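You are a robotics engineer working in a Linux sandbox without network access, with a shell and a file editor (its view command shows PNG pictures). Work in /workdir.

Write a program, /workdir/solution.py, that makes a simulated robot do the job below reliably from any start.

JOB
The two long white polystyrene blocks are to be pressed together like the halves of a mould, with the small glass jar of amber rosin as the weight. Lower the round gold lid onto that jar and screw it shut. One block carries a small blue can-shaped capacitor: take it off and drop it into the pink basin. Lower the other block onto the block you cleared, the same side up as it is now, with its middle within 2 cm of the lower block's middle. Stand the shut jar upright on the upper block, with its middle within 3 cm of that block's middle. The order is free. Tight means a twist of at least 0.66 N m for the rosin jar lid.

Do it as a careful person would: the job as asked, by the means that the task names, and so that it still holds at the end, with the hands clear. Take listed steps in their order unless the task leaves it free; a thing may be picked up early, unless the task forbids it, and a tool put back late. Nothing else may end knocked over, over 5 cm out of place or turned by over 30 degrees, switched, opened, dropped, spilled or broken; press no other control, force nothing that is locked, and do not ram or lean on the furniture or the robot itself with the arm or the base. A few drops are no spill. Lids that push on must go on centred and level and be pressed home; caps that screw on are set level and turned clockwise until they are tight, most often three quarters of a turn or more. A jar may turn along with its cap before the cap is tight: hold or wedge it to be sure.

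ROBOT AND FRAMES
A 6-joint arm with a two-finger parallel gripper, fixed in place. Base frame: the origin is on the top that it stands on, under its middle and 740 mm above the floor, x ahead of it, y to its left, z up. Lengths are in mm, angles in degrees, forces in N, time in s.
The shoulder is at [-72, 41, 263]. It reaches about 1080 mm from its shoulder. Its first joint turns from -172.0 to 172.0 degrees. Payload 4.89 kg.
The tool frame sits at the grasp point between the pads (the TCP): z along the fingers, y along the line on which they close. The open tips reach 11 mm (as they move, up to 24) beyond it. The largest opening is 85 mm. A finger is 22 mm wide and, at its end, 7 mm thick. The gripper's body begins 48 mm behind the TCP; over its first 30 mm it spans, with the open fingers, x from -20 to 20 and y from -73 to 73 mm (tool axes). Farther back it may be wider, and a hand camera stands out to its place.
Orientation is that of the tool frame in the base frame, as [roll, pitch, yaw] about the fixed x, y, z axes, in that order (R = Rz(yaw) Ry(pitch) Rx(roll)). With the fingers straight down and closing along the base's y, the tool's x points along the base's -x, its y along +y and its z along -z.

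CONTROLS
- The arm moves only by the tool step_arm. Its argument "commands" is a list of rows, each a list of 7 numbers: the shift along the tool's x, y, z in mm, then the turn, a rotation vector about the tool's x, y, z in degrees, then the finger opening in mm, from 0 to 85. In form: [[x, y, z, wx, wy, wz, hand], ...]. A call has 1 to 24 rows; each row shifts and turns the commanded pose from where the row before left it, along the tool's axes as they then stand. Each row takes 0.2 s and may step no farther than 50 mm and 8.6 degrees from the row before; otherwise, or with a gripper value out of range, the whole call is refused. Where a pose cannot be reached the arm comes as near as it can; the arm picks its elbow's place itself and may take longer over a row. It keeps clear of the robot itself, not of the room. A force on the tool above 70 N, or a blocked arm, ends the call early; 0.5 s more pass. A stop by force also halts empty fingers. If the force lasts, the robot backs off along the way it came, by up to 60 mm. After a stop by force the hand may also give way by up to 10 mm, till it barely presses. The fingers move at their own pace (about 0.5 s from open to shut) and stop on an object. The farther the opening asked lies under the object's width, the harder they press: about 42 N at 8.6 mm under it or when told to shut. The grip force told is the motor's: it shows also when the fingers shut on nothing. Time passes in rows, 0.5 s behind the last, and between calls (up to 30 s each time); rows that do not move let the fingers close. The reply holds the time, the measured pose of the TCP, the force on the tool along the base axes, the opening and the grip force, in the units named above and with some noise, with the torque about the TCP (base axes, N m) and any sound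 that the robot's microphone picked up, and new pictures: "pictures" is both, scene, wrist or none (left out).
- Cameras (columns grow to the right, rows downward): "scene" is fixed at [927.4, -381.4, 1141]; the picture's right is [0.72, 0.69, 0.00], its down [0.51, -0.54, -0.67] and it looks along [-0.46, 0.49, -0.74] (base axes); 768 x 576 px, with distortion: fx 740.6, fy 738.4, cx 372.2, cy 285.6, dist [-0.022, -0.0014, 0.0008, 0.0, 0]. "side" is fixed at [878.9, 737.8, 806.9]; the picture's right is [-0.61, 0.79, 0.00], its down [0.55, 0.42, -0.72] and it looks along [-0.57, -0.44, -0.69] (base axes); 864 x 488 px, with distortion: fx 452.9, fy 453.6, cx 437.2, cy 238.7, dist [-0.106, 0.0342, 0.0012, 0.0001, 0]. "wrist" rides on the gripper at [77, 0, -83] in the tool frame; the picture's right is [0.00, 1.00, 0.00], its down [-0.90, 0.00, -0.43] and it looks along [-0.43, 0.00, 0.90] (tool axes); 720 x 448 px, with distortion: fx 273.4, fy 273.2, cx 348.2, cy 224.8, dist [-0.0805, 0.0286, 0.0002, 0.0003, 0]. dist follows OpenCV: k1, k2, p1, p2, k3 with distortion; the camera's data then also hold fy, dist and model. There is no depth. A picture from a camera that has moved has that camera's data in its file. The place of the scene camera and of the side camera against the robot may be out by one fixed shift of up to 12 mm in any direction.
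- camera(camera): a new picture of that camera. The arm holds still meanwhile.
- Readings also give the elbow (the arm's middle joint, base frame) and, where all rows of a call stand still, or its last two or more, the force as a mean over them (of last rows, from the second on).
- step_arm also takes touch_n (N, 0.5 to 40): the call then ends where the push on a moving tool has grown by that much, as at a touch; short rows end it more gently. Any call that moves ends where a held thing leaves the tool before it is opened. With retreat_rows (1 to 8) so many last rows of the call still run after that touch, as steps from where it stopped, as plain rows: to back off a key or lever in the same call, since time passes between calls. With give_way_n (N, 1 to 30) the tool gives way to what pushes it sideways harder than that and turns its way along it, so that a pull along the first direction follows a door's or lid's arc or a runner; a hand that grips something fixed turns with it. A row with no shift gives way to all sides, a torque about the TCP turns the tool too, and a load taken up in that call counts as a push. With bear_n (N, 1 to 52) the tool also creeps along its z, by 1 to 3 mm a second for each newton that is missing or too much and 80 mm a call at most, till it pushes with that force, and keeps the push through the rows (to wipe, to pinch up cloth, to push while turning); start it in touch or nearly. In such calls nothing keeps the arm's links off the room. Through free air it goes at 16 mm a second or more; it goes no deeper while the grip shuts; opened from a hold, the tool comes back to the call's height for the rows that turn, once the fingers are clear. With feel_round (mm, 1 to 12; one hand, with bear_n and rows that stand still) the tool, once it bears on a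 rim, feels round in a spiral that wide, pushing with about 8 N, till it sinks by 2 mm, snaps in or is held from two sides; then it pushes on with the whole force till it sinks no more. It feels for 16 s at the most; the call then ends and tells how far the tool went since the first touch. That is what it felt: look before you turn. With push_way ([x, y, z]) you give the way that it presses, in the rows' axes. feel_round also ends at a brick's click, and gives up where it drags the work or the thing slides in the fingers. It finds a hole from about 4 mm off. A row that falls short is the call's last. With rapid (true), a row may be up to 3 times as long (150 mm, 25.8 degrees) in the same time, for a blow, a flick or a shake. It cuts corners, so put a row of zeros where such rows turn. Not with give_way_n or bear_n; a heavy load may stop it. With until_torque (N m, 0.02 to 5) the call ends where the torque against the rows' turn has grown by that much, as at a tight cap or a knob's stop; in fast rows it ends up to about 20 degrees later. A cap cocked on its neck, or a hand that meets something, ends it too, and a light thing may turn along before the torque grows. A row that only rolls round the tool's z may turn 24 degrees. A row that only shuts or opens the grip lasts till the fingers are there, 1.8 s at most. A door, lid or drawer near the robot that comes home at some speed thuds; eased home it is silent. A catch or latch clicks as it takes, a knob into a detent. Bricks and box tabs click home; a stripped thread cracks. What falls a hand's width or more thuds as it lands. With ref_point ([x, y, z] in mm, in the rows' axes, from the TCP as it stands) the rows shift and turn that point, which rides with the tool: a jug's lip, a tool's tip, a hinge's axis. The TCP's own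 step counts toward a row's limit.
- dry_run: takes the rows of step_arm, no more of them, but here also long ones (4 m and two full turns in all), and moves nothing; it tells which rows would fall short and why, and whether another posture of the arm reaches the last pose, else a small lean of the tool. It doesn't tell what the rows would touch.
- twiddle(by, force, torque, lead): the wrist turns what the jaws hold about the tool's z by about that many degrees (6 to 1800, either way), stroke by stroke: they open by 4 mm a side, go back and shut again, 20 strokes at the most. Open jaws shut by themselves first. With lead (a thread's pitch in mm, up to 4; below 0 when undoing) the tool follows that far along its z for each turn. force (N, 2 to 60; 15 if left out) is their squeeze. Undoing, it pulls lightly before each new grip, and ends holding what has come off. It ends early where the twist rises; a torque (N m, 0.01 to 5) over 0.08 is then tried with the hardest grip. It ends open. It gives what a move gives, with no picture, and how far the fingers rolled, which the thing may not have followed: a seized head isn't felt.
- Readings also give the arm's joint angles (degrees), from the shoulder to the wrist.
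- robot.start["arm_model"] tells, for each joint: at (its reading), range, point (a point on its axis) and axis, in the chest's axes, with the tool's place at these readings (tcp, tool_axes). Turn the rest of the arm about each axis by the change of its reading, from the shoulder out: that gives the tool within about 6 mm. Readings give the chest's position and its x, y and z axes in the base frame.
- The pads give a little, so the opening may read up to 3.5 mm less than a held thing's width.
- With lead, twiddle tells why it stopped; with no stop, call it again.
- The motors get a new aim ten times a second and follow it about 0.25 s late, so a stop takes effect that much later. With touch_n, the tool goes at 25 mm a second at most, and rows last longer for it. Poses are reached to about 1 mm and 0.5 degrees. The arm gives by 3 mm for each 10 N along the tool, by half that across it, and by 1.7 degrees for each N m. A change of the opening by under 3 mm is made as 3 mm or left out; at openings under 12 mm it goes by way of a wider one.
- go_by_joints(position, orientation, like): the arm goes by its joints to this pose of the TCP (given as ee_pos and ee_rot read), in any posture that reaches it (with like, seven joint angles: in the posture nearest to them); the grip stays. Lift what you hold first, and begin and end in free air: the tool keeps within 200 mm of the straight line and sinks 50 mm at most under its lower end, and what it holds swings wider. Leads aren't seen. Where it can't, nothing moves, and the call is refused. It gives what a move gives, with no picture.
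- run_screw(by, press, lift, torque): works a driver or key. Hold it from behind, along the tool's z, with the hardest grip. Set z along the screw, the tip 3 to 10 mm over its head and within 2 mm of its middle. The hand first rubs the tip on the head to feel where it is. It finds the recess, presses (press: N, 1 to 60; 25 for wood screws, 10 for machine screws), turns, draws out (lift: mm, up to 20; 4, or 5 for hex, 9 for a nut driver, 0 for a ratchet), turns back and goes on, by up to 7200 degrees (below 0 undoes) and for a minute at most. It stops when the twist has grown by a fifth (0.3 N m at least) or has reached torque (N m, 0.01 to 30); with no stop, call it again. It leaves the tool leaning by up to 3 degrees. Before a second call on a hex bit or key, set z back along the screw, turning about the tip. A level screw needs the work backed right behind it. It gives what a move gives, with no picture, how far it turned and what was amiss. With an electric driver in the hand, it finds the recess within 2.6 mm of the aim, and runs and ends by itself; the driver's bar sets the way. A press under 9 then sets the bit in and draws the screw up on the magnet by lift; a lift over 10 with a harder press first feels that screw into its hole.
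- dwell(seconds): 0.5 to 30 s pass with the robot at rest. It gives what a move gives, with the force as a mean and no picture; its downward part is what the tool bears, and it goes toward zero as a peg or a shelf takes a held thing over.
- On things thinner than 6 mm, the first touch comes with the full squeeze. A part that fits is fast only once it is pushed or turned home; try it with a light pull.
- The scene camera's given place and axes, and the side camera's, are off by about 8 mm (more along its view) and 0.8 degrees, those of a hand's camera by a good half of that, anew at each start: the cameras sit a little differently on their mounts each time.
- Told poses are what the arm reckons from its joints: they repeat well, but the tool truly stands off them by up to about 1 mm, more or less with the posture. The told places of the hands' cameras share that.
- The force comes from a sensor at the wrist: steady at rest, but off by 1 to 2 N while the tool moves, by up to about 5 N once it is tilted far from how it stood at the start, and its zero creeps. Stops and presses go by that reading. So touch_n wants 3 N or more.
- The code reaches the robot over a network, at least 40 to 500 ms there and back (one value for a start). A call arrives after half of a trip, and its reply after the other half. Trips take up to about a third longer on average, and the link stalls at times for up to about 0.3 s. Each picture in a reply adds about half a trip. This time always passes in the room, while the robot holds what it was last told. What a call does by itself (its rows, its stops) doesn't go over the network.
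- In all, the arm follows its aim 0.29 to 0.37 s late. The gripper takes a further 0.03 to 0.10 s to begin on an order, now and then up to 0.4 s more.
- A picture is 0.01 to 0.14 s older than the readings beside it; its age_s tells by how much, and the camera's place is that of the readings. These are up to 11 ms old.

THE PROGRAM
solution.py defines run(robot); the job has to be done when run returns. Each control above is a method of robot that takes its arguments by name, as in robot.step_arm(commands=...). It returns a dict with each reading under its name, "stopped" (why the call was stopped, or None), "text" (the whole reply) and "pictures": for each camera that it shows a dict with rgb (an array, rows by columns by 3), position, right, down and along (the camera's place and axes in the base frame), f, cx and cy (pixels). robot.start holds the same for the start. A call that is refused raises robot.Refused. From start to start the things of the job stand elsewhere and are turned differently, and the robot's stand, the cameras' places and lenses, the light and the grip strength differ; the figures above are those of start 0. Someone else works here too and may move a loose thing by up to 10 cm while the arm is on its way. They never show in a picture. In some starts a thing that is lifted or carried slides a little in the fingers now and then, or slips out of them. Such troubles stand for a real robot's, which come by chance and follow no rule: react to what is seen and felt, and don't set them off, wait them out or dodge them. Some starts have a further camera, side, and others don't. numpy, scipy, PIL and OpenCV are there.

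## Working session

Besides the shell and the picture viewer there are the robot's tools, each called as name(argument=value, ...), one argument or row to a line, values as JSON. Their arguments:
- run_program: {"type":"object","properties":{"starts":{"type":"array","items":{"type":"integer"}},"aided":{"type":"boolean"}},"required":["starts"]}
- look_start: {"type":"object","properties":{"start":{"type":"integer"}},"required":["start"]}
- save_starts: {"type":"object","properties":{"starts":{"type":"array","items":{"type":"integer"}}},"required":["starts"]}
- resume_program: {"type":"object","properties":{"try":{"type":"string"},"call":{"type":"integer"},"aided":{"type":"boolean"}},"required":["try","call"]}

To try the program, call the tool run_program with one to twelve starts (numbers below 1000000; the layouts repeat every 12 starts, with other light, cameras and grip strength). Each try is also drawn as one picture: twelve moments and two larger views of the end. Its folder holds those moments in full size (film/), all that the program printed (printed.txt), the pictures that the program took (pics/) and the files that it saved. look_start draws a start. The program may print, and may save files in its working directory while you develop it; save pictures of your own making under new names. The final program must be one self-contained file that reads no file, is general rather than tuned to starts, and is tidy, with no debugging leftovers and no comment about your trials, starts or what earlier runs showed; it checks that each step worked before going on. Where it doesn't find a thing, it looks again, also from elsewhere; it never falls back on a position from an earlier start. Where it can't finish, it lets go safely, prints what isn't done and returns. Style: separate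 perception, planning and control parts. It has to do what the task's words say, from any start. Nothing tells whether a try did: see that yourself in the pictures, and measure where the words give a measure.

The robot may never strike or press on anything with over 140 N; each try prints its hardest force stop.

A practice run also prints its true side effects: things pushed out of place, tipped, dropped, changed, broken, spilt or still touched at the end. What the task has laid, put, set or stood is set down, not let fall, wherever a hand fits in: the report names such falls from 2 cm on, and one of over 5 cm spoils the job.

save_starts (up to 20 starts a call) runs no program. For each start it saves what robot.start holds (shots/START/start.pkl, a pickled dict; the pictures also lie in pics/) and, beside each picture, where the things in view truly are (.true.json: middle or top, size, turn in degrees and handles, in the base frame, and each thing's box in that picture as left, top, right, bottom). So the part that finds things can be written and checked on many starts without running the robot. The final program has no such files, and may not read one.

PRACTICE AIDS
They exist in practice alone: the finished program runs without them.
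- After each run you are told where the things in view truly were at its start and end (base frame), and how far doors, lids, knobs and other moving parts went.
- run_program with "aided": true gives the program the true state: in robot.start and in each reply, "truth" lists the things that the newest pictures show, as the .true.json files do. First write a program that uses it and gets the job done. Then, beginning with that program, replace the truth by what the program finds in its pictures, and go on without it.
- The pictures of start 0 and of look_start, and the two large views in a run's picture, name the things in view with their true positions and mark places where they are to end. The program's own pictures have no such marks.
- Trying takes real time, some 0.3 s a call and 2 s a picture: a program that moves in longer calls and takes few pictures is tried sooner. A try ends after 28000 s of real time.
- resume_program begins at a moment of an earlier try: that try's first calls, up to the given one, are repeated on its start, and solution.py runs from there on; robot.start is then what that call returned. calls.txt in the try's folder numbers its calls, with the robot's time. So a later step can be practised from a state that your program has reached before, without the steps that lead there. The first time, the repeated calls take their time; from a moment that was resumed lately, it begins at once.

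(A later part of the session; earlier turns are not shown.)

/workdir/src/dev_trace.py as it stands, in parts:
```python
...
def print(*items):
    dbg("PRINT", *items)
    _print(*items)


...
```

View /workdir/tmp/m2.png

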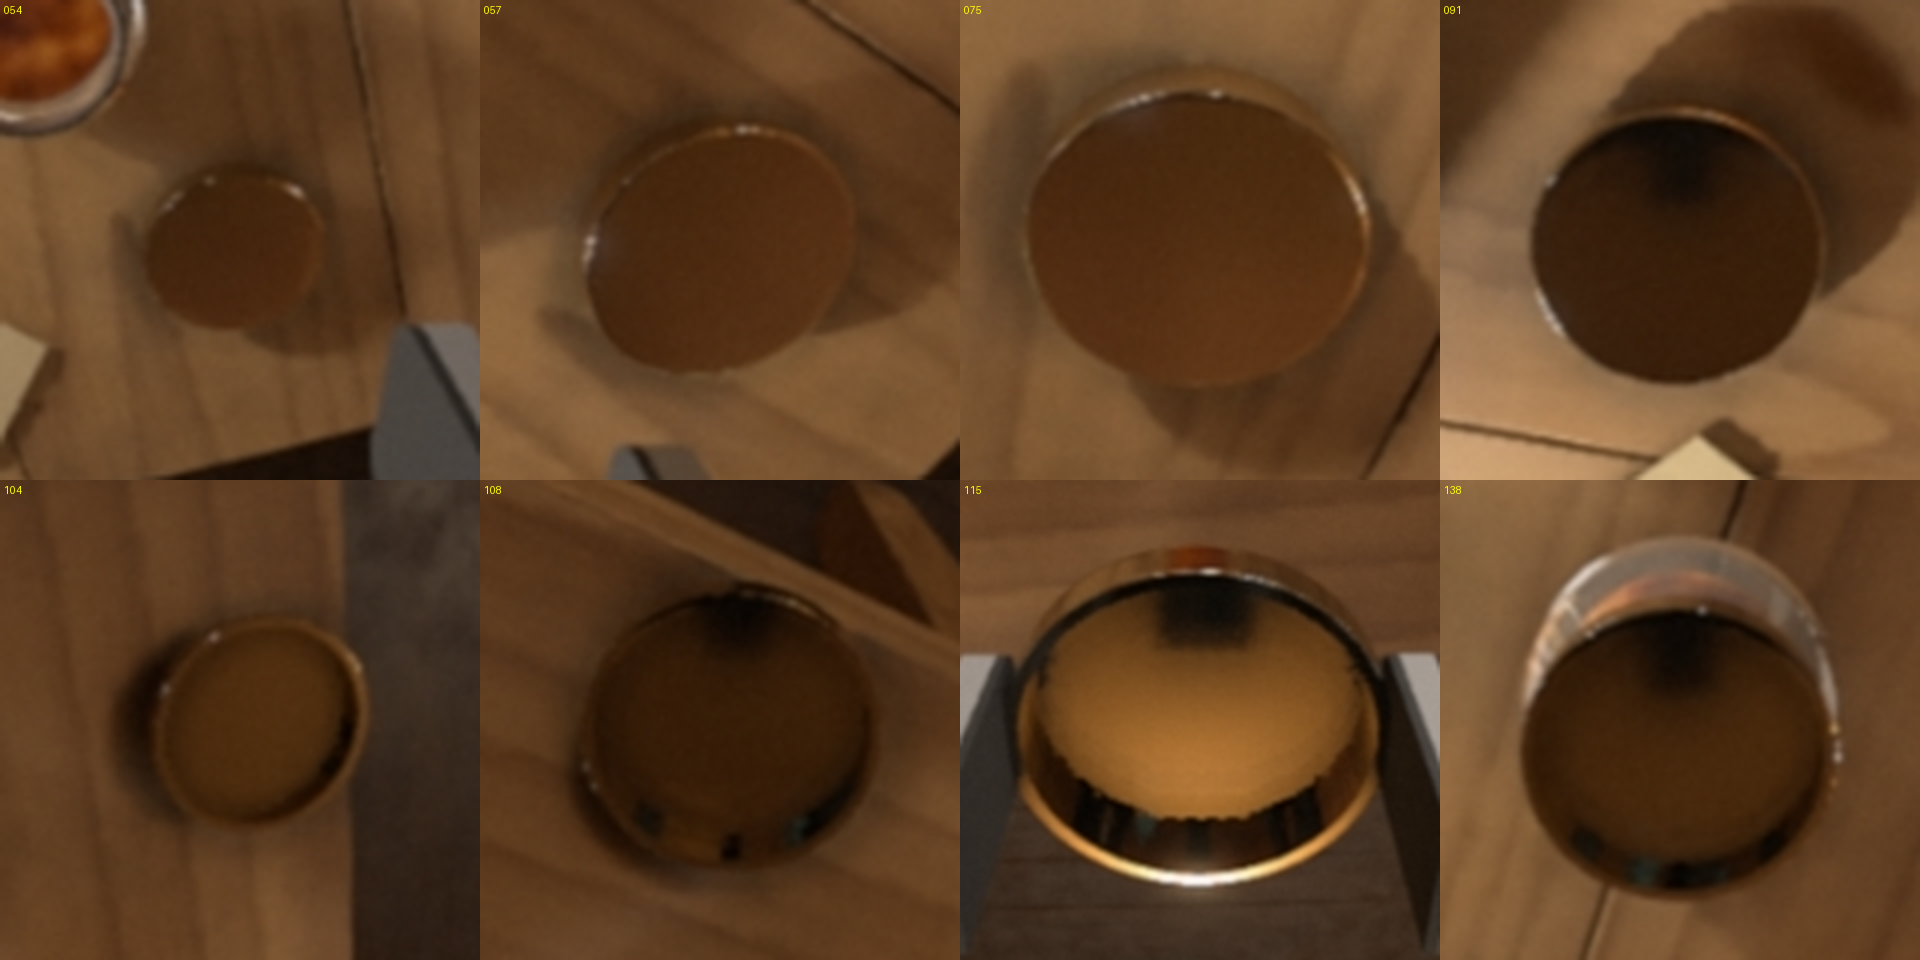

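```bash
cd /workdir && cat src/2_planning.py
```

```text
# ======================================================================================
# Planning
# ======================================================================================

class Reach:
    """What the arm can reach, and the ways between poses that keep it in one posture."""
    SIDE_STEP, ARM, WRIST, TOOL = 133.5, 817.0, 100.0, 242.0
    ROLL_LIMIT, NEAREST = 165.0, 260.0

    def __init__(self, start):
        joints = np.array(start["arm_model"]["point"]) + start["chest position"]
        self.foot, self.shoulder_height = joints[0, :2], joints[1, 2]

    def solve(self, pose):
        """The angles of the first and the last joint, and how much more the arm could stretch."""
        x, y, z = pose.axes.T
        wrist = pose.point - self.TOOL * z - at_height(self.foot, self.shoulder_height)
        aside = math.asin(self.SIDE_STEP / max(distance(wrist[:2], 0), self.SIDE_STEP))
        swing = bearing(wrist) - math.degrees(aside)
        link = np.cross(z, at_height(direction(swing + 90), 0))
        link /= distance(link, 0)
        forearm_end = wrist - self.WRIST * link
        stretch = math.hypot(forearm_end[:2] @ direction(swing), forearm_end[2])
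        return swing, bearing([-link @ x, link @ y]), self.ARM - stretch

    def roll(self, pose):
        return self.solve(pose)[1]

    def allows(self, pose, spare=28.0):
        _, roll, left = self.solve(pose)
        return (left >= spare and abs(roll) <= self.ROLL_LIMIT
                and distance(pose.xy, self.foot) > self.NEAREST)

    def rolled_to(self, pose, roll):
        """The same upright pose, with the last joint at this angle."""
        return replace(pose, heading=self.solve(pose)[0] + 180 - roll)

    def drawn_in(self, pose, spare=20.0):
        """The pose, brought towards the arm's foot as far as needed to be reached."""
        inward = direction(bearing(self.foot - pose.xy))
        for _ in range(6):
            pose = replace(pose, xy=pose.xy + inward * max(0.0, spare - self.solve(pose)[2]))
        return pose

    def route(self, start, goal, step):
        """Poses from start to goal, in an arc round the foot, without winding the wrist up."""
        (swing_a, roll_a, spare_a), (swing_b, roll_b, spare_b) = self.solve(start), self.solve(goal)
        turn = swing_b - swing_a - (roll_b - roll_a)
        turn += wrap(goal.heading - start.heading - turn)
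        ends = np.array([[distance(pose.xy, self.foot), bearing(pose.xy - self.foot), pose.z,
                          start.heading + turned_by, pose.lean]
                         for pose, turned_by in ((start, 0), (goal, turn))])
        span = ends[1] - ends[0]
        length = math.hypot(span[0], math.radians(span[1]) * ends[:, 0].max(), span[2])
        count = max(1, math.ceil(length / step), math.ceil(math.hypot(span[3], span[4]) / 8))
        return [self.drawn_in(Pose(self.foot + radius * direction(angle), *rest),
                              min(spare_a, spare_b, 20.0))
                for radius, angle, *rest in np.linspace(*ends, count + 1)[1:]]


@dataclass(frozen=True)
class Grip:
    """How a kind of thing is taken."""
    tips: float         # height of the shut fingertips over its underside
    plays: tuple        # how much wider than it the fingers come down, the preferred first
    hover: float        # how far over the grasp the last look is taken


GRIPS = {
    CAN: Grip(8.0, (30, 17), 70.0),
    LYING_CAN: Grip(3.0, (25, 13), 100.0),
    JAR: Grip(6.0, (20, 12), 100.0),
    SHUT_JAR: Grip(6.0, (20, 12), 120.0),
    LID: Grip(0.3, (11, 7), 95.0),
    BLOCK: Grip(56.0, (22, 14, 8), 175.0),
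}


@dataclass(frozen=True)
class Hold:
    """A thing in the hand: where it stood, and the hand's pose, when it was gripped."""
    name: str
    thing: Thing
    pose: Pose
    opening: float      # the opening that lets it go

    def offset(self, heading):
        return turned(self.thing.xy - self.pose.xy, heading - self.pose.heading)

    def thing_at(self, pose):
        return Thing(self.thing.kind, pose.xy + self.offset(pose.heading),
                     self.thing.z + pose.z - self.pose.z,
                     self.thing.yaw + pose.heading - self.pose.heading)

    def pose_for(self, xy, z, heading):
        """The hand's pose that puts the thing's underside at xy and z."""
        height = self.pose.z + z - self.thing.z
        return Pose(xy - self.offset(heading), height, heading, self.pose.lean)


def hand_points(pose, opening):
    return np.vstack([solid.samples() for solid in hand_solids(pose, opening)])


class Planner:
    """Chooses grasps, spots and travel heights that keep clear of all that the scene holds."""
    CLUTTER_HEIGHT = 70.0       # allowed for over parts of the bench that are not bare
    TRAVEL_MARGIN = 18.0

    def __init__(self, scene, reach):
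        self.scene, self.reach = scene, reach

    def room(self):
        return self.scene.bare.room(self.scene.others("basin"))

    def merit(self, pose, opening, name, room):
        """How well the hand fits in at a pose; None if it would touch something."""
        if not self.reach.allows(pose):
            return None
        points = hand_points(pose, opening)
        gap = min((thing.solid.gap(points).min() for thing in self.scene.others(name)
                   if thing.top > points[:, 2].min() + 1), default=99.0)
        if gap < 4:
            return None
        low = points[points[:, 2] < self.CLUTTER_HEIGHT, :2]
        bare = np.minimum(self.scene.bare.lookup(room, low), 12).mean() if len(low) else 12
        return min(gap, 25) + bare

    def grasps(self, thing, lean):
        """Every way to take a thing at this lean, as (pose, opening, cost)."""
        grip = GRIPS[thing.kind]
        headings = thing.yaw + np.arange(0, 360, 90 if thing.kind.half_length else 15)
        shifts = (0, -35, 35, -70, 70) if thing.kind is BLOCK else (0,)
        for heading, shift, rank in itertools.product(headings, shifts, range(len(grip.plays))):
            width, play = thing.width_across(heading), grip.plays[rank]
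            if width + play <= WIDE_OPEN:
                lowest = np.abs(direction(lean)) @ [tip_reach(width), PAD_HALF_WIDTH]
                xy = thing.xy + shift * direction(thing.yaw)
                pose = Pose(xy, thing.z + grip.tips + lowest, heading, lean)
                cost = 5 * rank + 0.3 * (abs(shift) + width) + 0.02 * abs(self.reach.roll(pose))
                yield pose, width + play, cost

    def grasp(self, name, failed=()):
        """The best pose and opening for taking a thing, leaning only as far as the reach needs."""
        thing, room = self.scene.things[name], self.room()
        for size in (0, *range(10, 45, 5)):
            options = []
            for lean in {size, -size}:
                for pose, opening, cost in self.grasps(thing, lean):
                    merit = self.merit(pose, opening, name, room)
                    if merit is not None:
                        cost += 30 * sum(distance(pose.xy, other.xy) < 15
                                         and abs(wrap(pose.heading - other.heading, 180)) < 35
                                         for other in failed)
                        options.append((merit - cost, pose, opening))
            if options:
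                return max(options, key=lambda option: option[0])[1:]
        raise Setback(f"there is no room to grip the {name}")

    def release(self, hold, spots, z, headings=range(0, 360, 15)):
        """The best pose for letting a held thing go at height z, on the first spot with room."""
        room = self.room()
        for xy in spots:
            options = []
            for heading in headings:
                pose = hold.pose_for(xy, z, heading)
                merit = self.merit(pose, hold.opening, hold.name, room)
                if merit is not None:
                    turn = abs(self.reach.roll(pose) - self.reach.roll(hold.pose))
                    options.append((merit - 0.02 * turn, pose))
            if options:
                return max(options, key=lambda option: option[0])[1]
        raise Setback(f"there is no room to set the {hold.name} down")

    def slack(self, name, kind, xy, turning):
        """By how much spots on the bench exceed what a thing needs to be worked on there.

        It needs bare wood under it, an upright hand over it and room for the fingers; for
        turning, also room for the hand to go all the way round.
        """
        hand = hand_points(Pose(np.zeros(2), SHUT_JAR.height, 0.0), 72.0)
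        radius = distance(xy, self.reach.foot)
        own = [self.scene.things[name]] if name in self.scene.things else []
        room = self.scene.bare.room(self.scene.others("basin", name) + own)
        slacks = [self.scene.bare.lookup(room, xy) - kind.radius - (16 if turning else 6),
                  self.reach.ARM + 65 - radius, radius - self.reach.NEAREST - 100]
        for other in self.scene.others(name):
            level_with = hand[hand[:, 2] < other.top + 10, :2] if turning else hand[:0, :2]
            needed = distance(level_with, 0).max(initial=kind.radius + 14) + 6
            slacks.append(other.gap(xy) - needed)
        return np.min(slacks, axis=0)

    def free_spots(self, name, thing, turning):
        """Spots close to a thing where it could be worked on, the best first."""
        cells = self.scene.bare.cells
        slack = self.slack(name, thing.kind, cells, turning)
        merit = (slack > 2) * (100 + np.minimum(slack, 20) - 0.1 * distance(cells, thing.xy))
        return [cells[index] for index in peaks(merit, 4, 30)]

    def travel_height(self, start, goal, opening, hold):
        """The lowest height of the TCP at which the hand and its load clear all on their way."""
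        room = None if self.scene.bare is None else self.room()
        height = 0.0
        for pose in [start] + self.reach.route(start, goal, 20):
            pose = replace(pose, z=0.0)
            points = hand_points(pose, opening)
            if hold:
                points = np.vstack([points, hold.thing_at(pose).solid.samples()])
            under = np.full(len(points), self.CLUTTER_HEIGHT)
            if room is not None:
                under[self.scene.bare.lookup(room, points[:, :2]) > 4] = 0.0
            for thing in self.scene.things.values():
                near = thing.gap(points[:, :2]) < self.TRAVEL_MARGIN
                under[near] = np.maximum(under[near], thing.top)
            height = max(height, np.max(under - points[:, 2]) + self.TRAVEL_MARGIN)
        return height

    def viewpoint(self, xy, z, heading=None):
        """An upright pose over xy, or as near as the arm gets; by default it looks outwards."""
        pose = self.reach.drawn_in(Pose(np.asarray(xy, float), z, 0.0), 35)
        roll = 0.0 if heading is None else self.reach.roll(replace(pose, heading=heading))
        return self.reach.rolled_to(pose, np.clip(roll, -155, 155))

    def hover(self, name, failed):
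        """Where to take the last look before a grasp; higher up, if there seems to be no room.

        With the wrist rolled far round, the shiny lid shows reflections that hide its rim.
        """
        thing = self.scene.things[name]
        try:
            pose = self.grasp(name, failed)[0].raised(GRIPS[thing.kind].hover)
        except Setback:
            return self.viewpoint(thing.xy, 280.0)
        if thing.kind in (LID, SHUT_JAR) and not pose.lean:
            pose = self.reach.rolled_to(pose, np.clip(self.reach.roll(pose), -60, 60))
            pose = replace(pose, z=max(pose.z, self.travel_height(pose, pose, WIDE_OPEN, None)))
        return pose

    def basin_heading(self):
        """Over the basin, the hand's camera faces the blocks, away from what stands behind it."""
        basin = self.scene.things["basin"]
        heading = bearing(self.scene.blocks()[0].xy - basin.xy)
        return self.viewpoint(basin.xy, BASIN.height, heading).heading

    def near_side(self, block):
        """The direction across a block towards the arm's side of it."""
        inward = bearing(self.reach.foot - block.xy)
        return inward + wrap(block.yaw + 90 - inward, 180)

    def calibration_poses(self, block):
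        """Views of a block from two heights and three sides; the last looks past it, outwards."""
        across = self.near_side(block)
        return [self.viewpoint(block.xy - out * direction(across), z, across + turn)
                for turn, z, out in ((90, 340, 0), (90, 235, 0), (0, 340, 0), (-90, 235, 0),
                                     (-90, 300, 90), (0, 240, 70))]
```

```bash
cd /workdir && cat src/1_perception.py
```

```text
# ======================================================================================
# Perception
# ======================================================================================

class View:
    """A picture with its camera, and the colour measures that tell the things apart."""

    def __init__(self, picture, mount=np.zeros(6), screens=()):
        self.picture = picture
        self.screens = list(screens)            # solids known to stand in the way
        self.remount(mount)
        smooth = cv2.GaussianBlur(np.asarray(picture["rgb"], np.float32), (0, 0), 0.8)
        red, green, blue = cv2.split(np.log(smooth + 4))
        self.blue = blue                        # high on white foam
        self.navy = blue - 2 * red              # high on the capacitor
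        self.warmth = red - blue                # high on rosin and gold, low on glass
        self.pink = red - 2 * green + blue      # high on the basin, low on wood

    def remount(self, mount):
        """Correct the told camera pose by a shift and a turn in the camera's own axes."""
        told = np.column_stack([self.picture[axis] for axis in ("right", "down", "along")])
        self.origin = self.picture["position"] + told @ mount[:3]
        self.axes = told @ Rotation.from_rotvec(mount[3:], degrees=True).as_matrix()

    def flatten(self, points):
        """Points on the undistorted picture plane, and their depths."""
        local = (points - self.origin) @ self.axes
        depth = np.maximum(local[..., 2:], 1.0)
        return local[..., :2] / depth, depth[..., 0]

    def project(self, points):
        flat, _ = self.flatten(points)
        x, y = flat[..., 0], flat[..., 1]
        k1, k2, p1, p2, k3 = self.picture.get("dist", (0.0,) * 5)
        r2 = np.minimum(x * x + y * y, 3.5)
        gain = 1 + r2 * (k1 + r2 * (k2 + r2 * k3))
        u = x * gain + 2 * p1 * x * y + p2 * (r2 + 2 * x * x)
        v = y * gain + 2 * p2 * x * y + p1 * (r2 + 2 * y * y)
        fx, fy = self.picture["f"], self.picture.get("fy", self.picture["f"])
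        return np.stack([fx * u + self.picture["cx"], fy * v + self.picture["cy"]], axis=-1)

    def scale(self, points):
        """Pixels to the millimetre at these points."""
        return self.picture["f"] / self.flatten(points)[1]

    def level(self, channel, xy, z):
        """A colour measure on a level grid at height z."""
        return read(channel, self.project(at_height(xy, z)))


def read(channel, pixels):
    """Values at a 2-D array of pixels; NaN outside the picture."""
    pixels = np.clip(pixels, -9, 9999).astype(np.float32)
    return cv2.remap(channel, pixels, None, cv2.INTER_LINEAR, borderValue=math.nan)


def shifted(image, offset):
    """The image as read at an offset (rows, columns) from each cell."""
    move = np.float32([[1, 0, -offset[1]], [0, 1, -offset[0]]])
    return cv2.warpAffine(image, move, image.shape[::-1], borderValue=math.nan)


def peaks(score, apart, count=4):
    """Indices of the highest positive values of a grid, at least apart cells from each other."""
    score = np.nan_to_num(score).astype(np.float32)
    for _ in range(count):
        row, column = np.unravel_index(np.argmax(score), score.shape)
        if score[row, column] <= 0:
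            return
        yield row, column
        cv2.circle(score, (int(column), int(row)), int(apart), 0.0, -1)


# ---- rough places --------------------------------------------------------------------

def block_guesses(view, centre, span, z, cell=5.0):
    """Scored places where a pale, plain top has a block's dark edge all round it."""
    half = np.array([BLOCK.half_length, BLOCK.half_width])
    rough = np.abs(view.blue - cv2.GaussianBlur(view.blue, (0, 0), 2.0))
    foam = np.clip((0.75 - view.warmth) / 0.2, 0, 1) * np.clip((0.06 - rough) / 0.04, 0, 1)
    cells = grid(centre, span + half[0] + 15, cell)
    planes = [view.level(view.blue, cells, z), view.level(view.blue, cells, z + BLOCK.height),
              view.level(foam, cells, z + BLOCK.height)]
    size, middle = cells.shape[:2], (len(cells) - 1) / 2
    steps = (np.arange(len(cells)) - middle) * cell
    length, width = (2 * int(h / cell) - 1 for h in half)
    best, best_yaw = np.zeros(size, np.float32), np.zeros(size)
    for yaw in range(0, 180, 4):
        turn = cv2.getRotationMatrix2D((middle, middle), -yaw, 1.0)
        foot, top, pale = (cv2.warpAffine(p, turn, size, borderValue=math.nan) for p in planes)
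        eye = np.array([direction(yaw), direction(yaw + 90)]) @ (view.origin[:2] - centre)
        score = np.zeros(size, np.float32)
        for axis, strip, weight in ((0, (width, 1), 0.15), (1, (1, length), 0.35)):
            for sign in (-1, 1):
                inner, outer = (sign * np.eye(2)[axis] * (half[axis] + d) / cell for d in (-7, 7))
                falls = [np.nan_to_num(shifted(p, inner) - shifted(p, outer)) for p in (foot, top)]
                face_seen = np.expand_dims(sign * (eye[axis] - steps) > half[axis], 1 - axis)
                score += weight * cv2.blur(np.clip(np.where(face_seen, *falls) * 2, -0.5, 1), strip)
        score *= cv2.blur(np.nan_to_num(pale), (width - 2, length - 2))
        score = cv2.warpAffine(score, turn, size, flags=cv2.INTER_LINEAR | cv2.WARP_INVERSE_MAP)
        best_yaw[score > best] = yaw
        best = np.maximum(best, score)
    best[distance(cells, centre) > span] = 0
    return [(float(best[i]), Thing(BLOCK, cells[i], z, best_yaw[i]))
            for i in peaks(best, 0.9 * BLOCK.width / cell)]


def guesses(view, kind, centre, span, z=0.0):
    """Scored rough places for a kind of thing that stands at height z within span of centre."""
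    if kind is BLOCK:
        return block_guesses(view, centre, span, z)
    channel, height, inner, outer, contrast = {
        CAN: (view.navy, CAN.height - 8, 9, 21, 0.6),
        LYING_CAN: (-view.warmth, CAN.radius, 8, 27, 1.3),
        JAR: (view.warmth, 31.0, 9, 26, 0.9),
        LID: (view.warmth, LID.height, 22, 34, 0.3),
        SHUT_JAR: (view.warmth, SHUT_JAR.height, 22, 34, 0.3),
        BASIN: (view.pink, BASIN.height, 122, 165, 0.25),
    }[kind]
    cell = outer / 14
    cells = grid(centre, span + outer, cell)
    image = cv2.GaussianBlur(view.level(channel, cells, z + height), (5, 5), 1.0)
    score = np.zeros_like(image)
    for way in circle(1 / cell, 16):
        fall = np.nan_to_num(shifted(image, way * inner) - shifted(image, way * outer))
        score += np.clip(fall / contrast, -1, 1) / 16
    score[distance(cells, centre) > span] = 0
    yaws = range(0, 180, 30) if kind.half_length else [0]
    return [(float(score[i]), Thing(kind, cells[i], z, yaw))
            for i in peaks(score, outer / cell) for yaw in yaws]


# ---- exact places --------------------------------------------------------------------

def silhouette(view, points, count):
    """Points along the outline of a convex body; each row ends with its normal in the picture."""
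    flat, _ = view.flatten(points)
    order = cv2.convexHull(flat.astype(np.float32), returnPoints=False).ravel()
    order = np.append(order, order[0])
    run = np.concatenate([[0], np.cumsum(distance(flat[order[1:]], flat[order[:-1]]))])
    marks = (np.arange(count) + 0.5) / count * run[-1]
    side = np.searchsorted(run, marks) - 1
    edge = points[order[side + 1]] - points[order[side]]
    samples = points[order[side]] + edge * ((marks - run[side]) / np.diff(run)[side])[:, None]
    tangent = view.project(samples + 1e-3 * edge) - view.project(samples)
    normals = np.column_stack([tangent[:, 1], -tangent[:, 0]])
    return np.hstack([samples, normals / (distance(normals, 0)[:, None] + 1e-12)])


def rosin_outline(view, jar):
    """The rosin shows clearly only through the mouth, as the overlap of two discs."""
    discs = (ROSIN_RADIUS, ROSIN_HEIGHT), (MOUTH_RADIUS, JAR.height)
    parts = []
    for (radius, z), (other_radius, other_z) in (discs, discs[::-1]):
        rim = silhouette(view, jar.to_base(at_height(circle(radius), z)), 64)
        rays = rim[:, :3] - view.origin
        crossing = view.origin + rays * ((jar.z + other_z - view.origin[2]) / rays[:, 2:])
        parts.append(rim[distance(crossing[:, :2], jar.xy) < other_radius])
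    return np.vstack(parts) if sum(map(len, parts)) else rim


def expected_edges(view, thing):
    """A thing's outline, the measure that falls across it, the least fall and a margin in mm."""
    kind = thing.kind
    if kind is JAR:
        return rosin_outline(view, thing), view.warmth, 0.15, 0.0
    if kind is BLOCK:
        x, y = kind.half_length - BLOCK_BEVEL, kind.half_width - BLOCK_BEVEL
        body = lattice((-x, x), (-y, y), (BLOCK_BEVEL, kind.height - BLOCK_BEVEL))
        outline = silhouette(view, thing.to_base(body), 160)
        return outline, np.exp(view.blue / 2), 0.6, BLOCK_BEVEL - 0.3
    if kind is BASIN:
        body, look = at_height(circle(kind.radius), kind.height), (view.pink, 0.04, 0.8)
    elif kind in (LID, SHUT_JAR):
        body, look = at_height(circle(LID.radius), kind.height), (view.warmth, 0.04, -1.0)
    else:
        body = np.vstack([at_height(circle(CAN.radius), z) for z in (0, CAN.height)])
        if kind is LYING_CAN:
            body = body[:, ::-1] + [-CAN.height / 2, 0, CAN.radius]
        look = view.navy, 0.1, -0.8
    return silhouette(view, thing.to_base(body), 64), *look


class Edges:
    """The edges that a view shows within reach pixels of a thing's expected outline."""

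    def __init__(self, view, thing, reach, screens):
        outline, channel, least, self.growth = expected_edges(view, thing)
        points, self.normals = outline[:, :3], outline[:, 3:]
        start = view.project(points) + self.normals * (self.growth * view.scale(points))[:, None]
        steps = np.arange(-reach - 1.5, reach + 1.6, 0.5)
        profile = read(channel, start[:, None] + steps[:, None] * self.normals[:, None])
        fall = profile[:, :-4] - profile[:, 4:]
        if thing.kind is BLOCK and thing.z > 0:     # up there it may be dimmer than the bench
            fall = 2 * np.abs(fall)
        self.in_sight = np.isfinite(fall[:, fall.shape[1] // 2])
        for screen in view.screens + list(screens):
            self.in_sight &= ~screen.hides(points, view.origin)
        best = 1 + np.argmax(np.nan_to_num(fall[:, 1:-1]), axis=1)
        before, peak, after = (fall[np.arange(len(fall)), best + k] for k in (-1, 0, 1))
        self.found = self.in_sight & (peak > least) & (peak >= before) & (peak >= after)
        sharpness = np.maximum(2 * peak - before - after, 1e-6)
        offset = steps[best + 2] + (after - before) / sharpness / 4
        self.pixels = (start + offset[:, None] * self.normals)[self.found]
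        self.view, self.local = view, thing.to_local(points)[self.found]

    def misfit(self, thing):
        """How many pixels the outline lies outside each edge, with the thing so placed."""
        points = thing.to_base(self.local)
        gap = np.sum((self.view.project(points) - self.pixels) * self.normals[self.found], axis=1)
        return gap + self.growth * self.view.scale(points)

    def weakest_share(self, part, whole):
        """The share that one set of outline points has of another, in the direction worst off."""
        part, whole = (self.normals[chosen].T @ self.normals[chosen] for chosen in (part, whole))
        return eigh(part, whole + 0.1 * np.eye(2), eigvals_only=True)[0]


@dataclass(frozen=True)
class Sighting:
    thing: Thing
    in_sight: float         # share of the outline that the view could show
    support: float = 0.0    # share of that which has an edge right on it

    @property
    def sure(self):
        return self.in_sight > 0.22 and self.support > (0.65 if self.in_sight > 0.35 else 0.85)


def fit(view, thing, slack, screens=()):
    """Pull a thing whose place is right to within slack mm onto the edges in a view.

    Blur makes things look a little larger or smaller, so a common offset of all edges is
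    fitted too; a large one means that this is something else.
    """
    scale = float(view.scale(at_height(thing.xy, thing.top)))
    if scale > 5 or distance(thing.xy, view.origin[:2]) > 1.4 * (view.origin[2] - thing.top):
        return Sighting(thing, 0.0)
    wide = max(3.0, slack * scale)
    weights = [0.05, 0.05, 0.05 if thing.kind.half_length else 10.0, 1.0]
    leeway = 1.0 + scale * (3.0 if thing.kind is BASIN else 0.4)
    for reach in (wide, max(3.0, wide / 2), leeway + 1.5, leeway + 1.0):
        edges = Edges(view, thing, reach, screens)
        in_sight = edges.weakest_share(edges.in_sight, slice(None))
        if edges.found.sum() < 14:
            return Sighting(thing, in_sight)
        solved = least_squares(
            lambda p: np.append(edges.misfit(thing.nudged(p)) + p[3], p * weights),
            np.zeros(4), bounds=(-slack, slack), loss="cauchy", f_scale=reach / 4, max_nfev=20)
        thing = thing.nudged(solved.x)
    close = edges.found.copy()
    close[edges.found] = (np.abs(solved.fun[:-4]) < leeway) & (abs(solved.x[3]) < leeway)
    overall = close.sum() / edges.in_sight.sum()
    weakest = edges.weakest_share(close, edges.in_sight)
    return Sighting(thing, in_sight, min(overall, 2 * weakest))


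def calibrate(views, things):
    """The hand camera's true seat on its mount, from views of the same things from all sides.

    Returns the correction and the share of the edges that agree with it; that share is low
    if something was moved between the views.
    """
    traced = []
    for index, thing in enumerate(things):
        others = [other.solid for other in things if other is not thing]
        for view in views:
            seen = fit(view, thing, 14, others)
            if seen.sure and seen.in_sight > 0.7:
                traced.append((index, Edges(view, seen.thing, 2.5, others)))
    if len({id(edges.view) for _, edges in traced}) < len(views) - 1:
        return np.zeros(6), 0.0

    def misfit(p):
        for view in views:
            view.remount(p[:6])
        own = p[6:].reshape(-1, 4)
        gaps = [edges.misfit(things[i].nudged(own[i])) + own[i, 3] for i, edges in traced]
        return np.concatenate(gaps + [p[:6] / [10, 10, 10, 1, 1, 1], p[6:] / 100])

    start = least_squares(misfit, np.zeros(6 + 4 * len(things)), method="lm").x
    solved = least_squares(misfit, start, loss="cauchy", f_scale=0.5)
    return solved.x[:6], float(np.mean(np.abs(misfit(solved.x)) < 1))


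# ---- what is known of the bench ------------------------------------------------------

class BareMap:
    """Where the bench top has been seen as bare wood, so that nothing stands there."""
    CELL = 4.0

    def __init__(self, centre):
        self.cells = grid(centre, 600, self.CELL)
        self.bare = np.zeros(self.cells.shape[:2], bool)

    def add(self, view, things):
        """The wood's colour is taken from right round the things, as this view shows it."""
        gaps = np.min([thing.gap(self.cells) for thing in things], axis=0)
        steep = distance(self.cells, view.origin[:2]) < 1.1 * view.origin[2]
        colours = [cv2.GaussianBlur(view.level(channel, self.cells, 0.0), (5, 5), 1.0)
                   for channel in (view.warmth, view.pink, view.blue + view.warmth)]
        sample = steep & (gaps > 10) & (gaps < 80) & (colours[0] > 0.6)
        if sample.sum() > 400:
            warmer, pinker, brighter = (colour - np.median(colour[sample]) for colour in colours)
            self.bare |= (steep & (warmer > -0.2) & (warmer < 0.35) & (np.abs(pinker) < 0.1)
                          & (brighter > -0.3 - 4 * np.clip(warmer, 0, 0.12)))

    def room(self, things):
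        """How far each cell is from anything but bare wood, the given things and their shadows."""
        gaps = np.min([thing.gap(self.cells) for thing in things], axis=0)
        free = (self.bare | (gaps < 6)).astype(np.uint8)
        free = cv2.morphologyEx(free, cv2.MORPH_CLOSE, np.ones((3, 3), np.uint8))
        _, patches = cv2.connectedComponents(1 - free)
        free[~np.isin(patches, patches[gaps > 40])] = 1
        return self.CELL * cv2.distanceTransform(free, cv2.DIST_L2, 5)

    def lookup(self, values, xy):
        index = np.round((xy - self.cells[0, 0]) / self.CELL).astype(int).clip(0, len(values) - 1)
        return values[index[..., 0], index[..., 1]]


class Scene:
    """The things of the job as last seen, by name."""

    def __init__(self):
        self.things = {}
        self.mount = np.zeros(6)
        self.bare = None

    def others(self, *names):
        return [thing for name, thing in self.things.items() if name not in names]

    def blocks(self, *but):
        return [thing for thing in self.others(*but) if thing.kind is BLOCK]

    def screens(self, name, kind):
        """The other things as they may stand in the way; the basin is open at the top.

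        A block on a block shows no edge at their joint, so that counts as hidden.
        """
        return [replace(thing, z=thing.z + 3 * (thing.kind is kind is BLOCK)).solid
                for thing in self.others(name, "basin")]

    def can_stand(self, name, thing):
        """Whether a thing could be there: on the bench or on a block, and in no other thing.

        Much clutter looks like a fallen capacitor, so that counts only where none was seen.
        """
        blocks = self.blocks(name)
        if thing.z:
            borne = thing.kind is not BASIN and any(
                abs(block.top - thing.z) < 1 and block.gap(thing.xy) < 5 for block in blocks)
        elif thing.kind in (CAN, LYING_CAN):
            borne = self.bare is not None and (
                self.bare.lookup(self.bare.bare, thing.xy + circle(8, 8)).mean() > 0.3
                or any(block.gap(thing.xy) < 20 for block in blocks))
        else:
            borne = True
        return borne and not any(other.z < thing.top and thing.z < other.top
                                 and other.gap(thing.xy) < 0.6 * thing.kind.width / 2
                                 for other in self.others(name))

    def seek(self, views, name, kinds, centre, span):
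        """Note the place on which the views agree best, for a thing of any of these kinds."""
        levels = {0.0} | {block.top for block in self.blocks(name)}
        found = []
        for view, kind, z in itertools.product(views, kinds, levels):
            least, slack = (0.35, 16) if kind in (BLOCK, BASIN) else (0.55, 10)
            for score, rough in guesses(view, kind, centre, span, z):
                if score > least and self.can_stand(name, rough):
                    seen = fit(view, rough, slack, self.screens(name, kind))
                    if seen.sure and self.can_stand(name, seen.thing):
                        found.append((score + 2 * seen.support, view, seen.thing))

        def agreement(entry):
            return sum(max((merit for merit, source, thing in found
                            if source is view and distance(thing.xy, entry[2].xy) < 12), default=0)
                       for view in views) + entry[0]

        if found:
            self.things[name] = max(found, key=agreement)[2]
        return bool(found)

    def follow(self, view):
        """Check each known thing against a view, and find it again if it has been moved.

        Returns the names of the things that were seen.
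        """
        seen, missed = set(), []
        for name, thing in self.things.items():
            sighting = fit(view, thing, 8, self.screens(name, thing.kind))
            if sighting.sure:
                self.things[name] = sighting.thing
                seen.add(name)
            elif sighting.in_sight > 0.6:
                missed.append(name)
        for name in missed:
            thing = self.things[name]
            if self.seek([view], name, [thing.kind], thing.xy, 130):
                seen.add(name)
        if self.bare is not None:
            self.bare.add(view, self.others("basin"))
        return seen


def leads(pictures, kind):
    """Rough places of a kind of thing in uncalibrated pictures, the likeliest first."""
    scored = [guess for picture in pictures
              for guess in guesses(View(picture), kind, np.zeros(2), 1100)]
    ranked = sorted(scored, key=lambda guess: -guess[0] - 0.3 * sum(
        score for score, other in scored if distance(other.xy, guess[1].xy) < 50))
    chosen = []
    for _, thing in ranked:
        if all(distance(thing.xy, other.xy) > 150 for other in chosen):
            chosen.append(thing)
    return chosen


def basin_contents(view, basin):
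    """The area that things cover in the basin, and the way from its middle to a clear spot."""
    cell = 2.0
    cells = grid(basin.xy, 90, cell)
    offset = distance(cells, basin.xy)
    pink, warmth = (np.nan_to_num(view.level(channel, cells, 10.0))
                    for channel in (view.pink, view.warmth))
    clear = (pink > np.median(pink) - 0.17) & (warmth > np.median(warmth) - 0.3)
    room = cell * cv2.distanceTransform(clear.astype(np.uint8), cv2.DIST_L2, 5)
    merit = np.where(offset < 36, np.minimum(room, 35) - 0.2 * offset, -np.inf)
    spot = cells[np.unravel_index(np.argmax(merit), merit.shape)]
    return cell ** 2 * np.sum(~clear & (offset < 90)), spot - basin.xy
```

```bash
cd /workdir && cat build.sh; cat src/dev_trace.py; cat tmp/faults1.py; cat tmp/lean.py; cat tmp/ed.py; grep -l -E "left the tool|slipped" runs/*/printed.txt | while read f; do echo $f $(grep -E "left the tool|slipped" $f | cut -c1-70 | head -3); done
```

```text
#!/bin/sh
# build.sh [out]   final build;   DEV=1 build.sh   with the call trace
cd /workdir
if [ -n "$DEV" ]; then cat src/[0-9]*.py src/dev_trace.py > ${1:-solution.py}
else cat src/[0-9]*.py | grep -v '#DBG$' > ${1:-solution.py}; fi
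exit 0


# ---- development trace (not part of the final program) ----
import inspect as _inspect
import time as _time
_run = run


_FILE = []


def dbg(*items):
    if _FILE:
        _FILE[0].write("#   " + " ".join(map(str, items)) + "\n")
        _FILE[0].flush()


_print = print


def print(*items):
    dbg("PRINT", *items)
    _print(*items)


FAULTS = {}
_JOB = []
_init = Job.__init__


def _new_init(self, robot):
    _init(self, robot)
    _JOB[:] = [self]


Job.__init__ = _new_init
_JARS = [(448, 497), (197, 737), (960, 105), (421, 481), (469, 532), (786, 93), (459, 583), (590, -715), (563, 404), (813, 58), (113, 644), (791, -95)]


def _fault(traced, commands, options):
    """FAULTS[layout] = list of [thing, function on the stack, row]: the fingers open at that row."""
    if not FAULTS or not _JOB or not _JOB[0].hold:
        return None
    if not hasattr(traced, "faults"):
        t = traced.start["truth"]
        t = t["things"] if isinstance(t, dict) else t
        jar = [x["centre"][:2] for x in t if x["name"] == "rosin jar"][0]
        traced.faults = [list(f) for f in FAULTS.get(int(np.argmin(distance(_JARS, jar))), [])]
    names = [f.function for f in _inspect.stack(0)]
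    for f in traced.faults:
        if f[0] == _JOB[0].hold.name and f[1] in names:
            traced.faults.remove(f)
            k = min(f[2], len(commands))
            dbg("FAULT", f)
            return commands[:k] + [r[:6] + [85.0] for r in (commands[k:k + 1] + [[0.0] * 7] * 3)[:3]]


class _Traced:
    def __init__(self, robot):
        self._robot, self.start, self.Refused = robot, robot.start, robot.Refused
        self._n = 0
        self._file = open("trace.txt", "w")
        self._cpu = _time.process_time()
        _FILE[:] = [self._file]

    def _note(self, text):
        names = [f.function for f in _inspect.stack(0)[2:] if f.filename.endswith("solution.py")]
        names = [n for n in names if n not in ("send", "picture", "attempt", "run", "<lambda>")]
        cpu = _time.process_time() - self._cpu
        self._n += 1
        self._file.write(f"{self._n:3d} cpu{cpu:4.1f} {'>'.join(names[::-1])}: {text}\n")
        self._file.flush()
        self._cpu = _time.process_time()

    def step_arm(self, commands, **options):
        fault = _fault(self, commands, options)
        if fault:
            commands = fault
        r = self._robot.step_arm(commands=commands, **options)
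        if fault:
            r["stopped"] = "the held thing left the tool (INJECTED)"
        self._note(f"t={r['time_s']} n={len(commands)} {options or ''} p={r['ee_pos']} r={r['ee_rot']} F={r['contact_force']} "
                   f"Tz={r['torque'][2]} o={r['opening']}/{r['grasp_force']} {(r['stopped'] or '')[:50]}"
                   + (" SOUND " + str(r.get('sound') or r.get('sounds') or r.get('heard')) if ('sound' in r['text'] or 'heard' in r['text'] or 'thud' in r['text']) else ""))
        return r

    def camera(self, camera):
        r = self._robot.camera(camera=camera)
        truth = r.get("truth")
        text = camera
        if truth:
            things = truth["things"] if isinstance(truth, dict) else truth
            text += " " + "; ".join(f"{t['name'][:9]} {t.get('centre')} y{t.get('yaw')} t{t.get('tilt')}" for t in things
                                    if any(k in t['name'] for k in ('jar', 'capac', 'block', 'basin')))
        self._note(text)
        return r


def run(robot):
    _run(_Traced(robot))
FAULTS.update({0:[("capacitor","move",2)], 1:[("capacitor","move",5)], 2:[("capacitor","move",4)], 3:[("capacitor","move",3)],
 4:[("lid","move",3)], 5:[("lid","move",5)], 6:[("lid","feel_down",0)], 7:[("upper block","move",3)], 8:[("upper block","move",5)],
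 9:[("upper block","feel_down",0)], 10:[("capacitor","move",6)], 11:[("lid","move",6)]})

_grasps = Planner.grasps
def _steep(self, thing, lean):
    far = thing.kind is LID and distance(thing.xy, self.reach.foot) > 940
    want = 40 if thing.xy[1] < -300 else 35
    if not far or lean == -want:
        yield from _grasps(self, thing, lean)
Planner.grasps = _steep
def sub(p,old,new):
    s=open(p).read()
    assert s.count(old)==1,(p,old,s.count(old))
    open(p,'w').write(s.replace(old,new))
def span(p,a,b):
    s=open(p).read(); i=s.index(a); return s[i:s.index(b,i)]
H,V,P,C,J=('/workdir/src/'+n for n in('0_head.py','1_perception.py','2_planning.py','3_control.py','4_job.py'))
runs/017_start4/printed.txt <run_path>.Setback: a move was cut short (stopped in row 1: the held t
runs/027_start10/printed.txt stack_blocks: a move was cut short (stopped in row 6: the held thing l stack_blocks: a move was cut short (stopped in row 24: the held thing
runs/034_start10/printed.txt put_lid_on: a move was cut short (stopped in row 5: the held thing lef
runs/035_start120/printed.txt weigh_down: a move was cut short (stopped in row 5: the held thing lef weigh_down: a move was cut short (stopped in row 5: the held thing lef
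runs/035_start126/printed.txt put_lid_on: a move was cut short (stopped in row 5: the held thing lef weigh_down: a move was cut short (stopped in row 6: the held thing lef
runs/041_start144/printed.txt weigh_down: a move was cut short (stopped in row 6: the held thing lef
runs/042_start156/printed.txt clear_block: a move was cut short (the held thing left the tool (INJEC
runs/042_start157/printed.txt clear_block: a move was cut short (the held thing left the tool (INJEC
runs/042_start158/printed.txt clear_block: a move was cut short (the held thing left the tool (INJEC
runs/042_start159/printed.txt clear_block: a move was cut short (the held thing left the tool (INJEC
runs/042_start160/printed.txt shut_jar: a move was cut short (the held thing left the tool (INJECTED weigh_down: a move was cut short (stopped in row 5: the held thing lef
runs/042_start161/printed.txt shut_jar: a move was cut short (the held thing left the tool (INJECTED
runs/042_start162/printed.txt shut_jar: the lid slipped out of the fingers
runs/042_start163/printed.txt stack_blocks: a move was cut short (the held thing left the tool (INJE
runs/042_start164/printed.txt stack_blocks: a move was cut short (the held thing left the tool (INJE
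runs/042_start165/printed.txt stack_blocks: the upper block slipped out of the fingers
runs/042_start166/printed.txt clear_block: a move was cut short (the held thing left the tool (INJEC
runs/042_start167/printed.txt shut_jar: a move was cut short (the held thing left the tool (INJECTED
runs/043_start157/printed.txt clear_block: a move was cut short (the held thing left the tool (INJEC
runs/043_start166/printed.txt clear_block: a move was cut short (the held thing left the tool (INJEC
runs/043_start168/printed.txt clear_block: a move was cut short (the held thing left the tool (INJEC
runs/043_start170/printed.txt clear_block: a move was cut short (the held thing left the tool (INJEC
runs/043_start171/printed.txt clear_block: a move was cut short (the held thing left the tool (INJEC
runs/043_start172/printed.txt clear_block: a move was cut short (the held thing left the tool (INJEC
runs/043_start173/printed.txt clear_block: a move was cut short (the held thing left the tool (INJEC
runs/043_start174/printed.txt clear_block: a move was cut short (the held thing left the tool (INJEC
runs/043_start175/printed.txt clear_block: a move was cut short (the held thing left the tool (INJEC
runs/043_start176/printed.txt clear_block: a move was cut short (the held thing left the tool (INJEC
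runs/043_start177/printed.txt clear_block: a move was cut short (the held thing left the tool (INJEC
runs/043_start179/printed.txt clear_block: a move was cut short (the held thing left the tool (INJEC
runs/044_start157/printed.txt clear_block: a move was cut short (the held thing left the tool (INJEC stack_blocks: a move was cut short (stopped in row 2: the held thing l
runs/044_start166/printed.txt clear_block: a move was cut short (the held thing left the tool (INJEC
runs/044_start174/printed.txt clear_block: a move was cut short (the held thing left the tool (INJEC
runs/044_start177/printed.txt clear_block: a move was cut short (the held thing left the tool (INJEC
runs/045_start157/printed.txt clear_block: a move was cut short (the held thing left the tool (INJEC
runs/045_start174/printed.txt clear_block: a move was cut short (the held thing left the tool (INJEC
runs/045_start177/printed.txt clear_block: a move was cut short (the held thing left the tool (INJEC
runs/046_start207/printed.txt weigh_down: a move was cut short (stopped in row 6: the held thing lef
runs/048_start223/printed.txt shut_jar: a move was cut short (stopped in row 8: the held thing left
```

```bash
cd /workdir
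DEV=1 ./build.sh; cat tmp/tr.py
```

```text
"""compact trace: tr.py run [from [to]]"""
import sys,re,glob
d=glob.glob(f'/workdir/runs/{sys.argv[1]}*')[0]
a=int(sys.argv[2]) if len(sys.argv)>2 else 1; b=int(sys.argv[3]) if len(sys.argv)>3 else 9999
last={}; n=0
for l in open(d+'/trace.txt'):
    if l.startswith('#'):
        if a<=n<=b: print(l.rstrip()[:200])
        continue
    n=int(l.split()[0]); head,rest=l.rstrip().split(': ',1)
    names=head.split()[-1].split('>')
    if rest.startswith(('wrist','scene','side')):
        cam=rest.split()[0]; items=rest[len(cam)+1:].split('; '); ch=[]
        for it in items:
            if it and it not in last: ch.append(it.replace('.0','').replace('polystyre','B').replace('dead capa','C').replace('rosin jar','J').replace('scrap bas','S')); last[it]=1
        rest=cam+' '+'; '.join(ch)
    else:
        rest=re.sub(r"stopped in row (\d+): the ",r"STOP\1 ",rest).replace(', ',',').replace("'",'')[:175]
    if a<=n<=b: print(n,'>'.join(names[1:][-3:]),rest)
```

run_program(
  starts=[223],
  aided=true,
)

```text
start 223: the program ran to its end; ended at 243 s after 140 calls; force stops 0; side effects: none; picture: runs/049_start223/film.png
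truly, at the start (base frame, mm): rosin jar middle [590.0, -715.0, 21.0], turned 136.0 degrees; dead capacitor middle [544.0, -544.0, 108.0], turned 135.0 degrees; scrap basin middle [152.0, -569.0, 52.0], turned 135.0 degrees; polystyrene packing block middle [301.0, -234.0, 45.0], turned 135.0 degrees; polystyrene packing block middle [544.0, -544.0, 45.0], turned 135.0 degrees
truly, at the end (base frame, mm): rosin jar middle [545.0, -543.0, 200.0], turned 15.0 degrees; dead capacitor middle [135.0, -536.0, 22.0], turned 17.0 degrees; scrap basin middle [152.0, -569.0, 52.0], turned 135.0 degrees; polystyrene packing block middle [544.0, -544.0, 135.0], turned 135.0 degrees; polystyrene packing block middle [545.0, -545.0, 45.0], turned 135.0 degrees; rosin jar lid middle [545.0, -543.0, 219.0], turned -45.0 degrees; memory stick middle [426.0, -660.0, 35.0], turned 135.0 degrees; usb hub middle [407.0, -640.0, 9.0], turned 135.0 degrees
truly, parts that move: up arrow key slides from 0 (shut) to 1 (open) mm: -0 at the start, -0 to -0 on the way, -0 at the end; slash key slides from 0 (shut) to 1 (open) mm: -0 at the start, -0 to -0 on the way, -0 at the end; close bracket key slides from 0 (shut) to 1 (open) mm: -0 at the start, -0 to -0 on the way, -0 at the end; enter key slides from 0 (shut) to 1 (open) mm: -0 at the start, -0 to -0 on the way, -0 at the end; equals key slides from 0 (shut) to 1 (open) mm: -0 at the start, -0 to -0 on the way, -0 at the end; lamp switch slides from 0 (shut) to 12 (open) mm: 12 at the start, 12 to 12 on the way, 12 at the end; forward arrow key slides from 0 (shut) to 1 (open) mm: -0 at the start, -0 to -0 on the way, -0 at the end; quote key slides from 0 (shut) to 1 (open) mm: -0 at the start, -0 to -0 on the way, -0 at the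 end
The job is done.
```

```bash
cd /workdir && cat > solution.py <<'E'
def run(robot):
    s = robot.start
    print({k: s[k] for k in ("time_s", "ee_pos", "ee_rot", "contact_force", "torque", "opening", "grasp_force", "stopped")})
E
sed -n 92,110p runs/048_start223/calls.txt
```

```text
92 169.2 s step_arm
93 169.3 s camera
94 171.0 s step_arm
95 172.7 s step_arm
96 173.6 s step_arm
97 174.5 s step_arm
98 175.4 s step_arm
99 176.3 s step_arm
100 178.2 s step_arm
101 195.5 s step_arm
102 196.6 s step_arm
103 197.5 s step_arm
104 199.4 s step_arm
105 202.0 s step_arm
106 203.3 s step_arm
107 210.6 s step_arm
108 212.1 s step_arm
109 213.2 s step_arm
110 216.2 s step_arm
```

resume_program(
  try="048_start223",
  call=95,
)

```text
start 223: the program ran to its end; ended at 173 s after 0 calls; force stops 0; side effects: rosin jar/cap is still touched; picture: runs/050_start223/film.png
truly, at the start (base frame, mm): rosin jar middle [590.0, -715.0, 21.0], turned 136.0 degrees; dead capacitor middle [544.0, -544.0, 108.0], turned 135.0 degrees; scrap basin middle [152.0, -569.0, 52.0], turned 135.0 degrees; polystyrene packing block middle [301.0, -234.0, 45.0], turned 135.0 degrees; polystyrene packing block middle [544.0, -544.0, 45.0], turned 135.0 degrees
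truly, at the end (base frame, mm): rosin jar middle [640.0, -639.0, 21.0], turned 135.0 degrees; dead capacitor middle [137.0, -537.0, 22.0], turned 13.0 degrees; scrap basin middle [152.0, -569.0, 52.0], turned 135.0 degrees; polystyrene packing block middle [301.0, -234.0, 45.0], turned 135.0 degrees; polystyrene packing block middle [544.0, -544.0, 45.0], turned 135.0 degrees; rosin jar lid middle [641.0, -637.0, 62.0], turned -144.0 degrees; memory stick middle [426.0, -660.0, 35.0], turned 135.0 degrees; usb hub middle [407.0, -640.0, 9.0], turned 135.0 degrees; reversing camera lead middle [523.0, -924.0, 4.0]; up arrow key middle [546.0, -964.0, 14.0], slid to -0.0 (shut 0.0, open 1.0); slash key middle [536.0, -966.0, 14.0], slid to -0.0 (shut 0.0, open 1.0); enter key middle [558.0, -975.0, 14.0], slid to -0.0 (shut 0.0, open 1.0); close bracket key middle [527.0, -968.0, 14.0], slid to -0.0 (shut 0.0, open 1.0); forward arrow key middle [548.0, -975.0, 14.0], slid to -0.0 (shut 0.0, open 1.0); touch screen middle [337.0, -819.0, 25.0], turned 131.0 degrees; equals key middle [517.0, -970.0, 14.0], slid to -0.0 (shut 0.0, open 1.0)
truly, parts that move: up arrow key slides from 0 (shut) to 1 (open) mm: -0 at the start, -0 to -0 on the way, -0 at the end; slash key slides from 0 (shut) to 1 (open) mm: -0 at the start, -0 to -0 on the way, -0 at the end; close bracket key slides from 0 (shut) to 1 (open) mm: -0 at the start, -0 to -0 on the way, -0 at the end; enter key slides from 0 (shut) to 1 (open) mm: -0 at the start, -0 to -0 on the way, -0 at the end; equals key slides from 0 (shut) to 1 (open) mm: -0 at the start, -0 to -0 on the way, -0 at the end; lamp switch slides from 0 (shut) to 12 (open) mm: 12 at the start, 12 to 12 on the way, 12 at the end; forward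 arrow key slides from 0 (shut) to 1 (open) mm: -0 at the start, -0 to -0 on the way, -0 at the end; quote key slides from 0 (shut) to 1 (open) mm: -0 at the start, -0 to -0 on the way, -0 at the end
{'time_s': 172.7, 'ee_pos': [640.6, -637.9, 77.2], 'ee_rot': [179.9, -0.2, -136.6], 'contact_force': [0.1, 0.4, 0.4], 'torque': [-0.06, 0.01, 0.0], 'opening': 56.8, 'grasp_force': 24.6, 'stopped': None}
```

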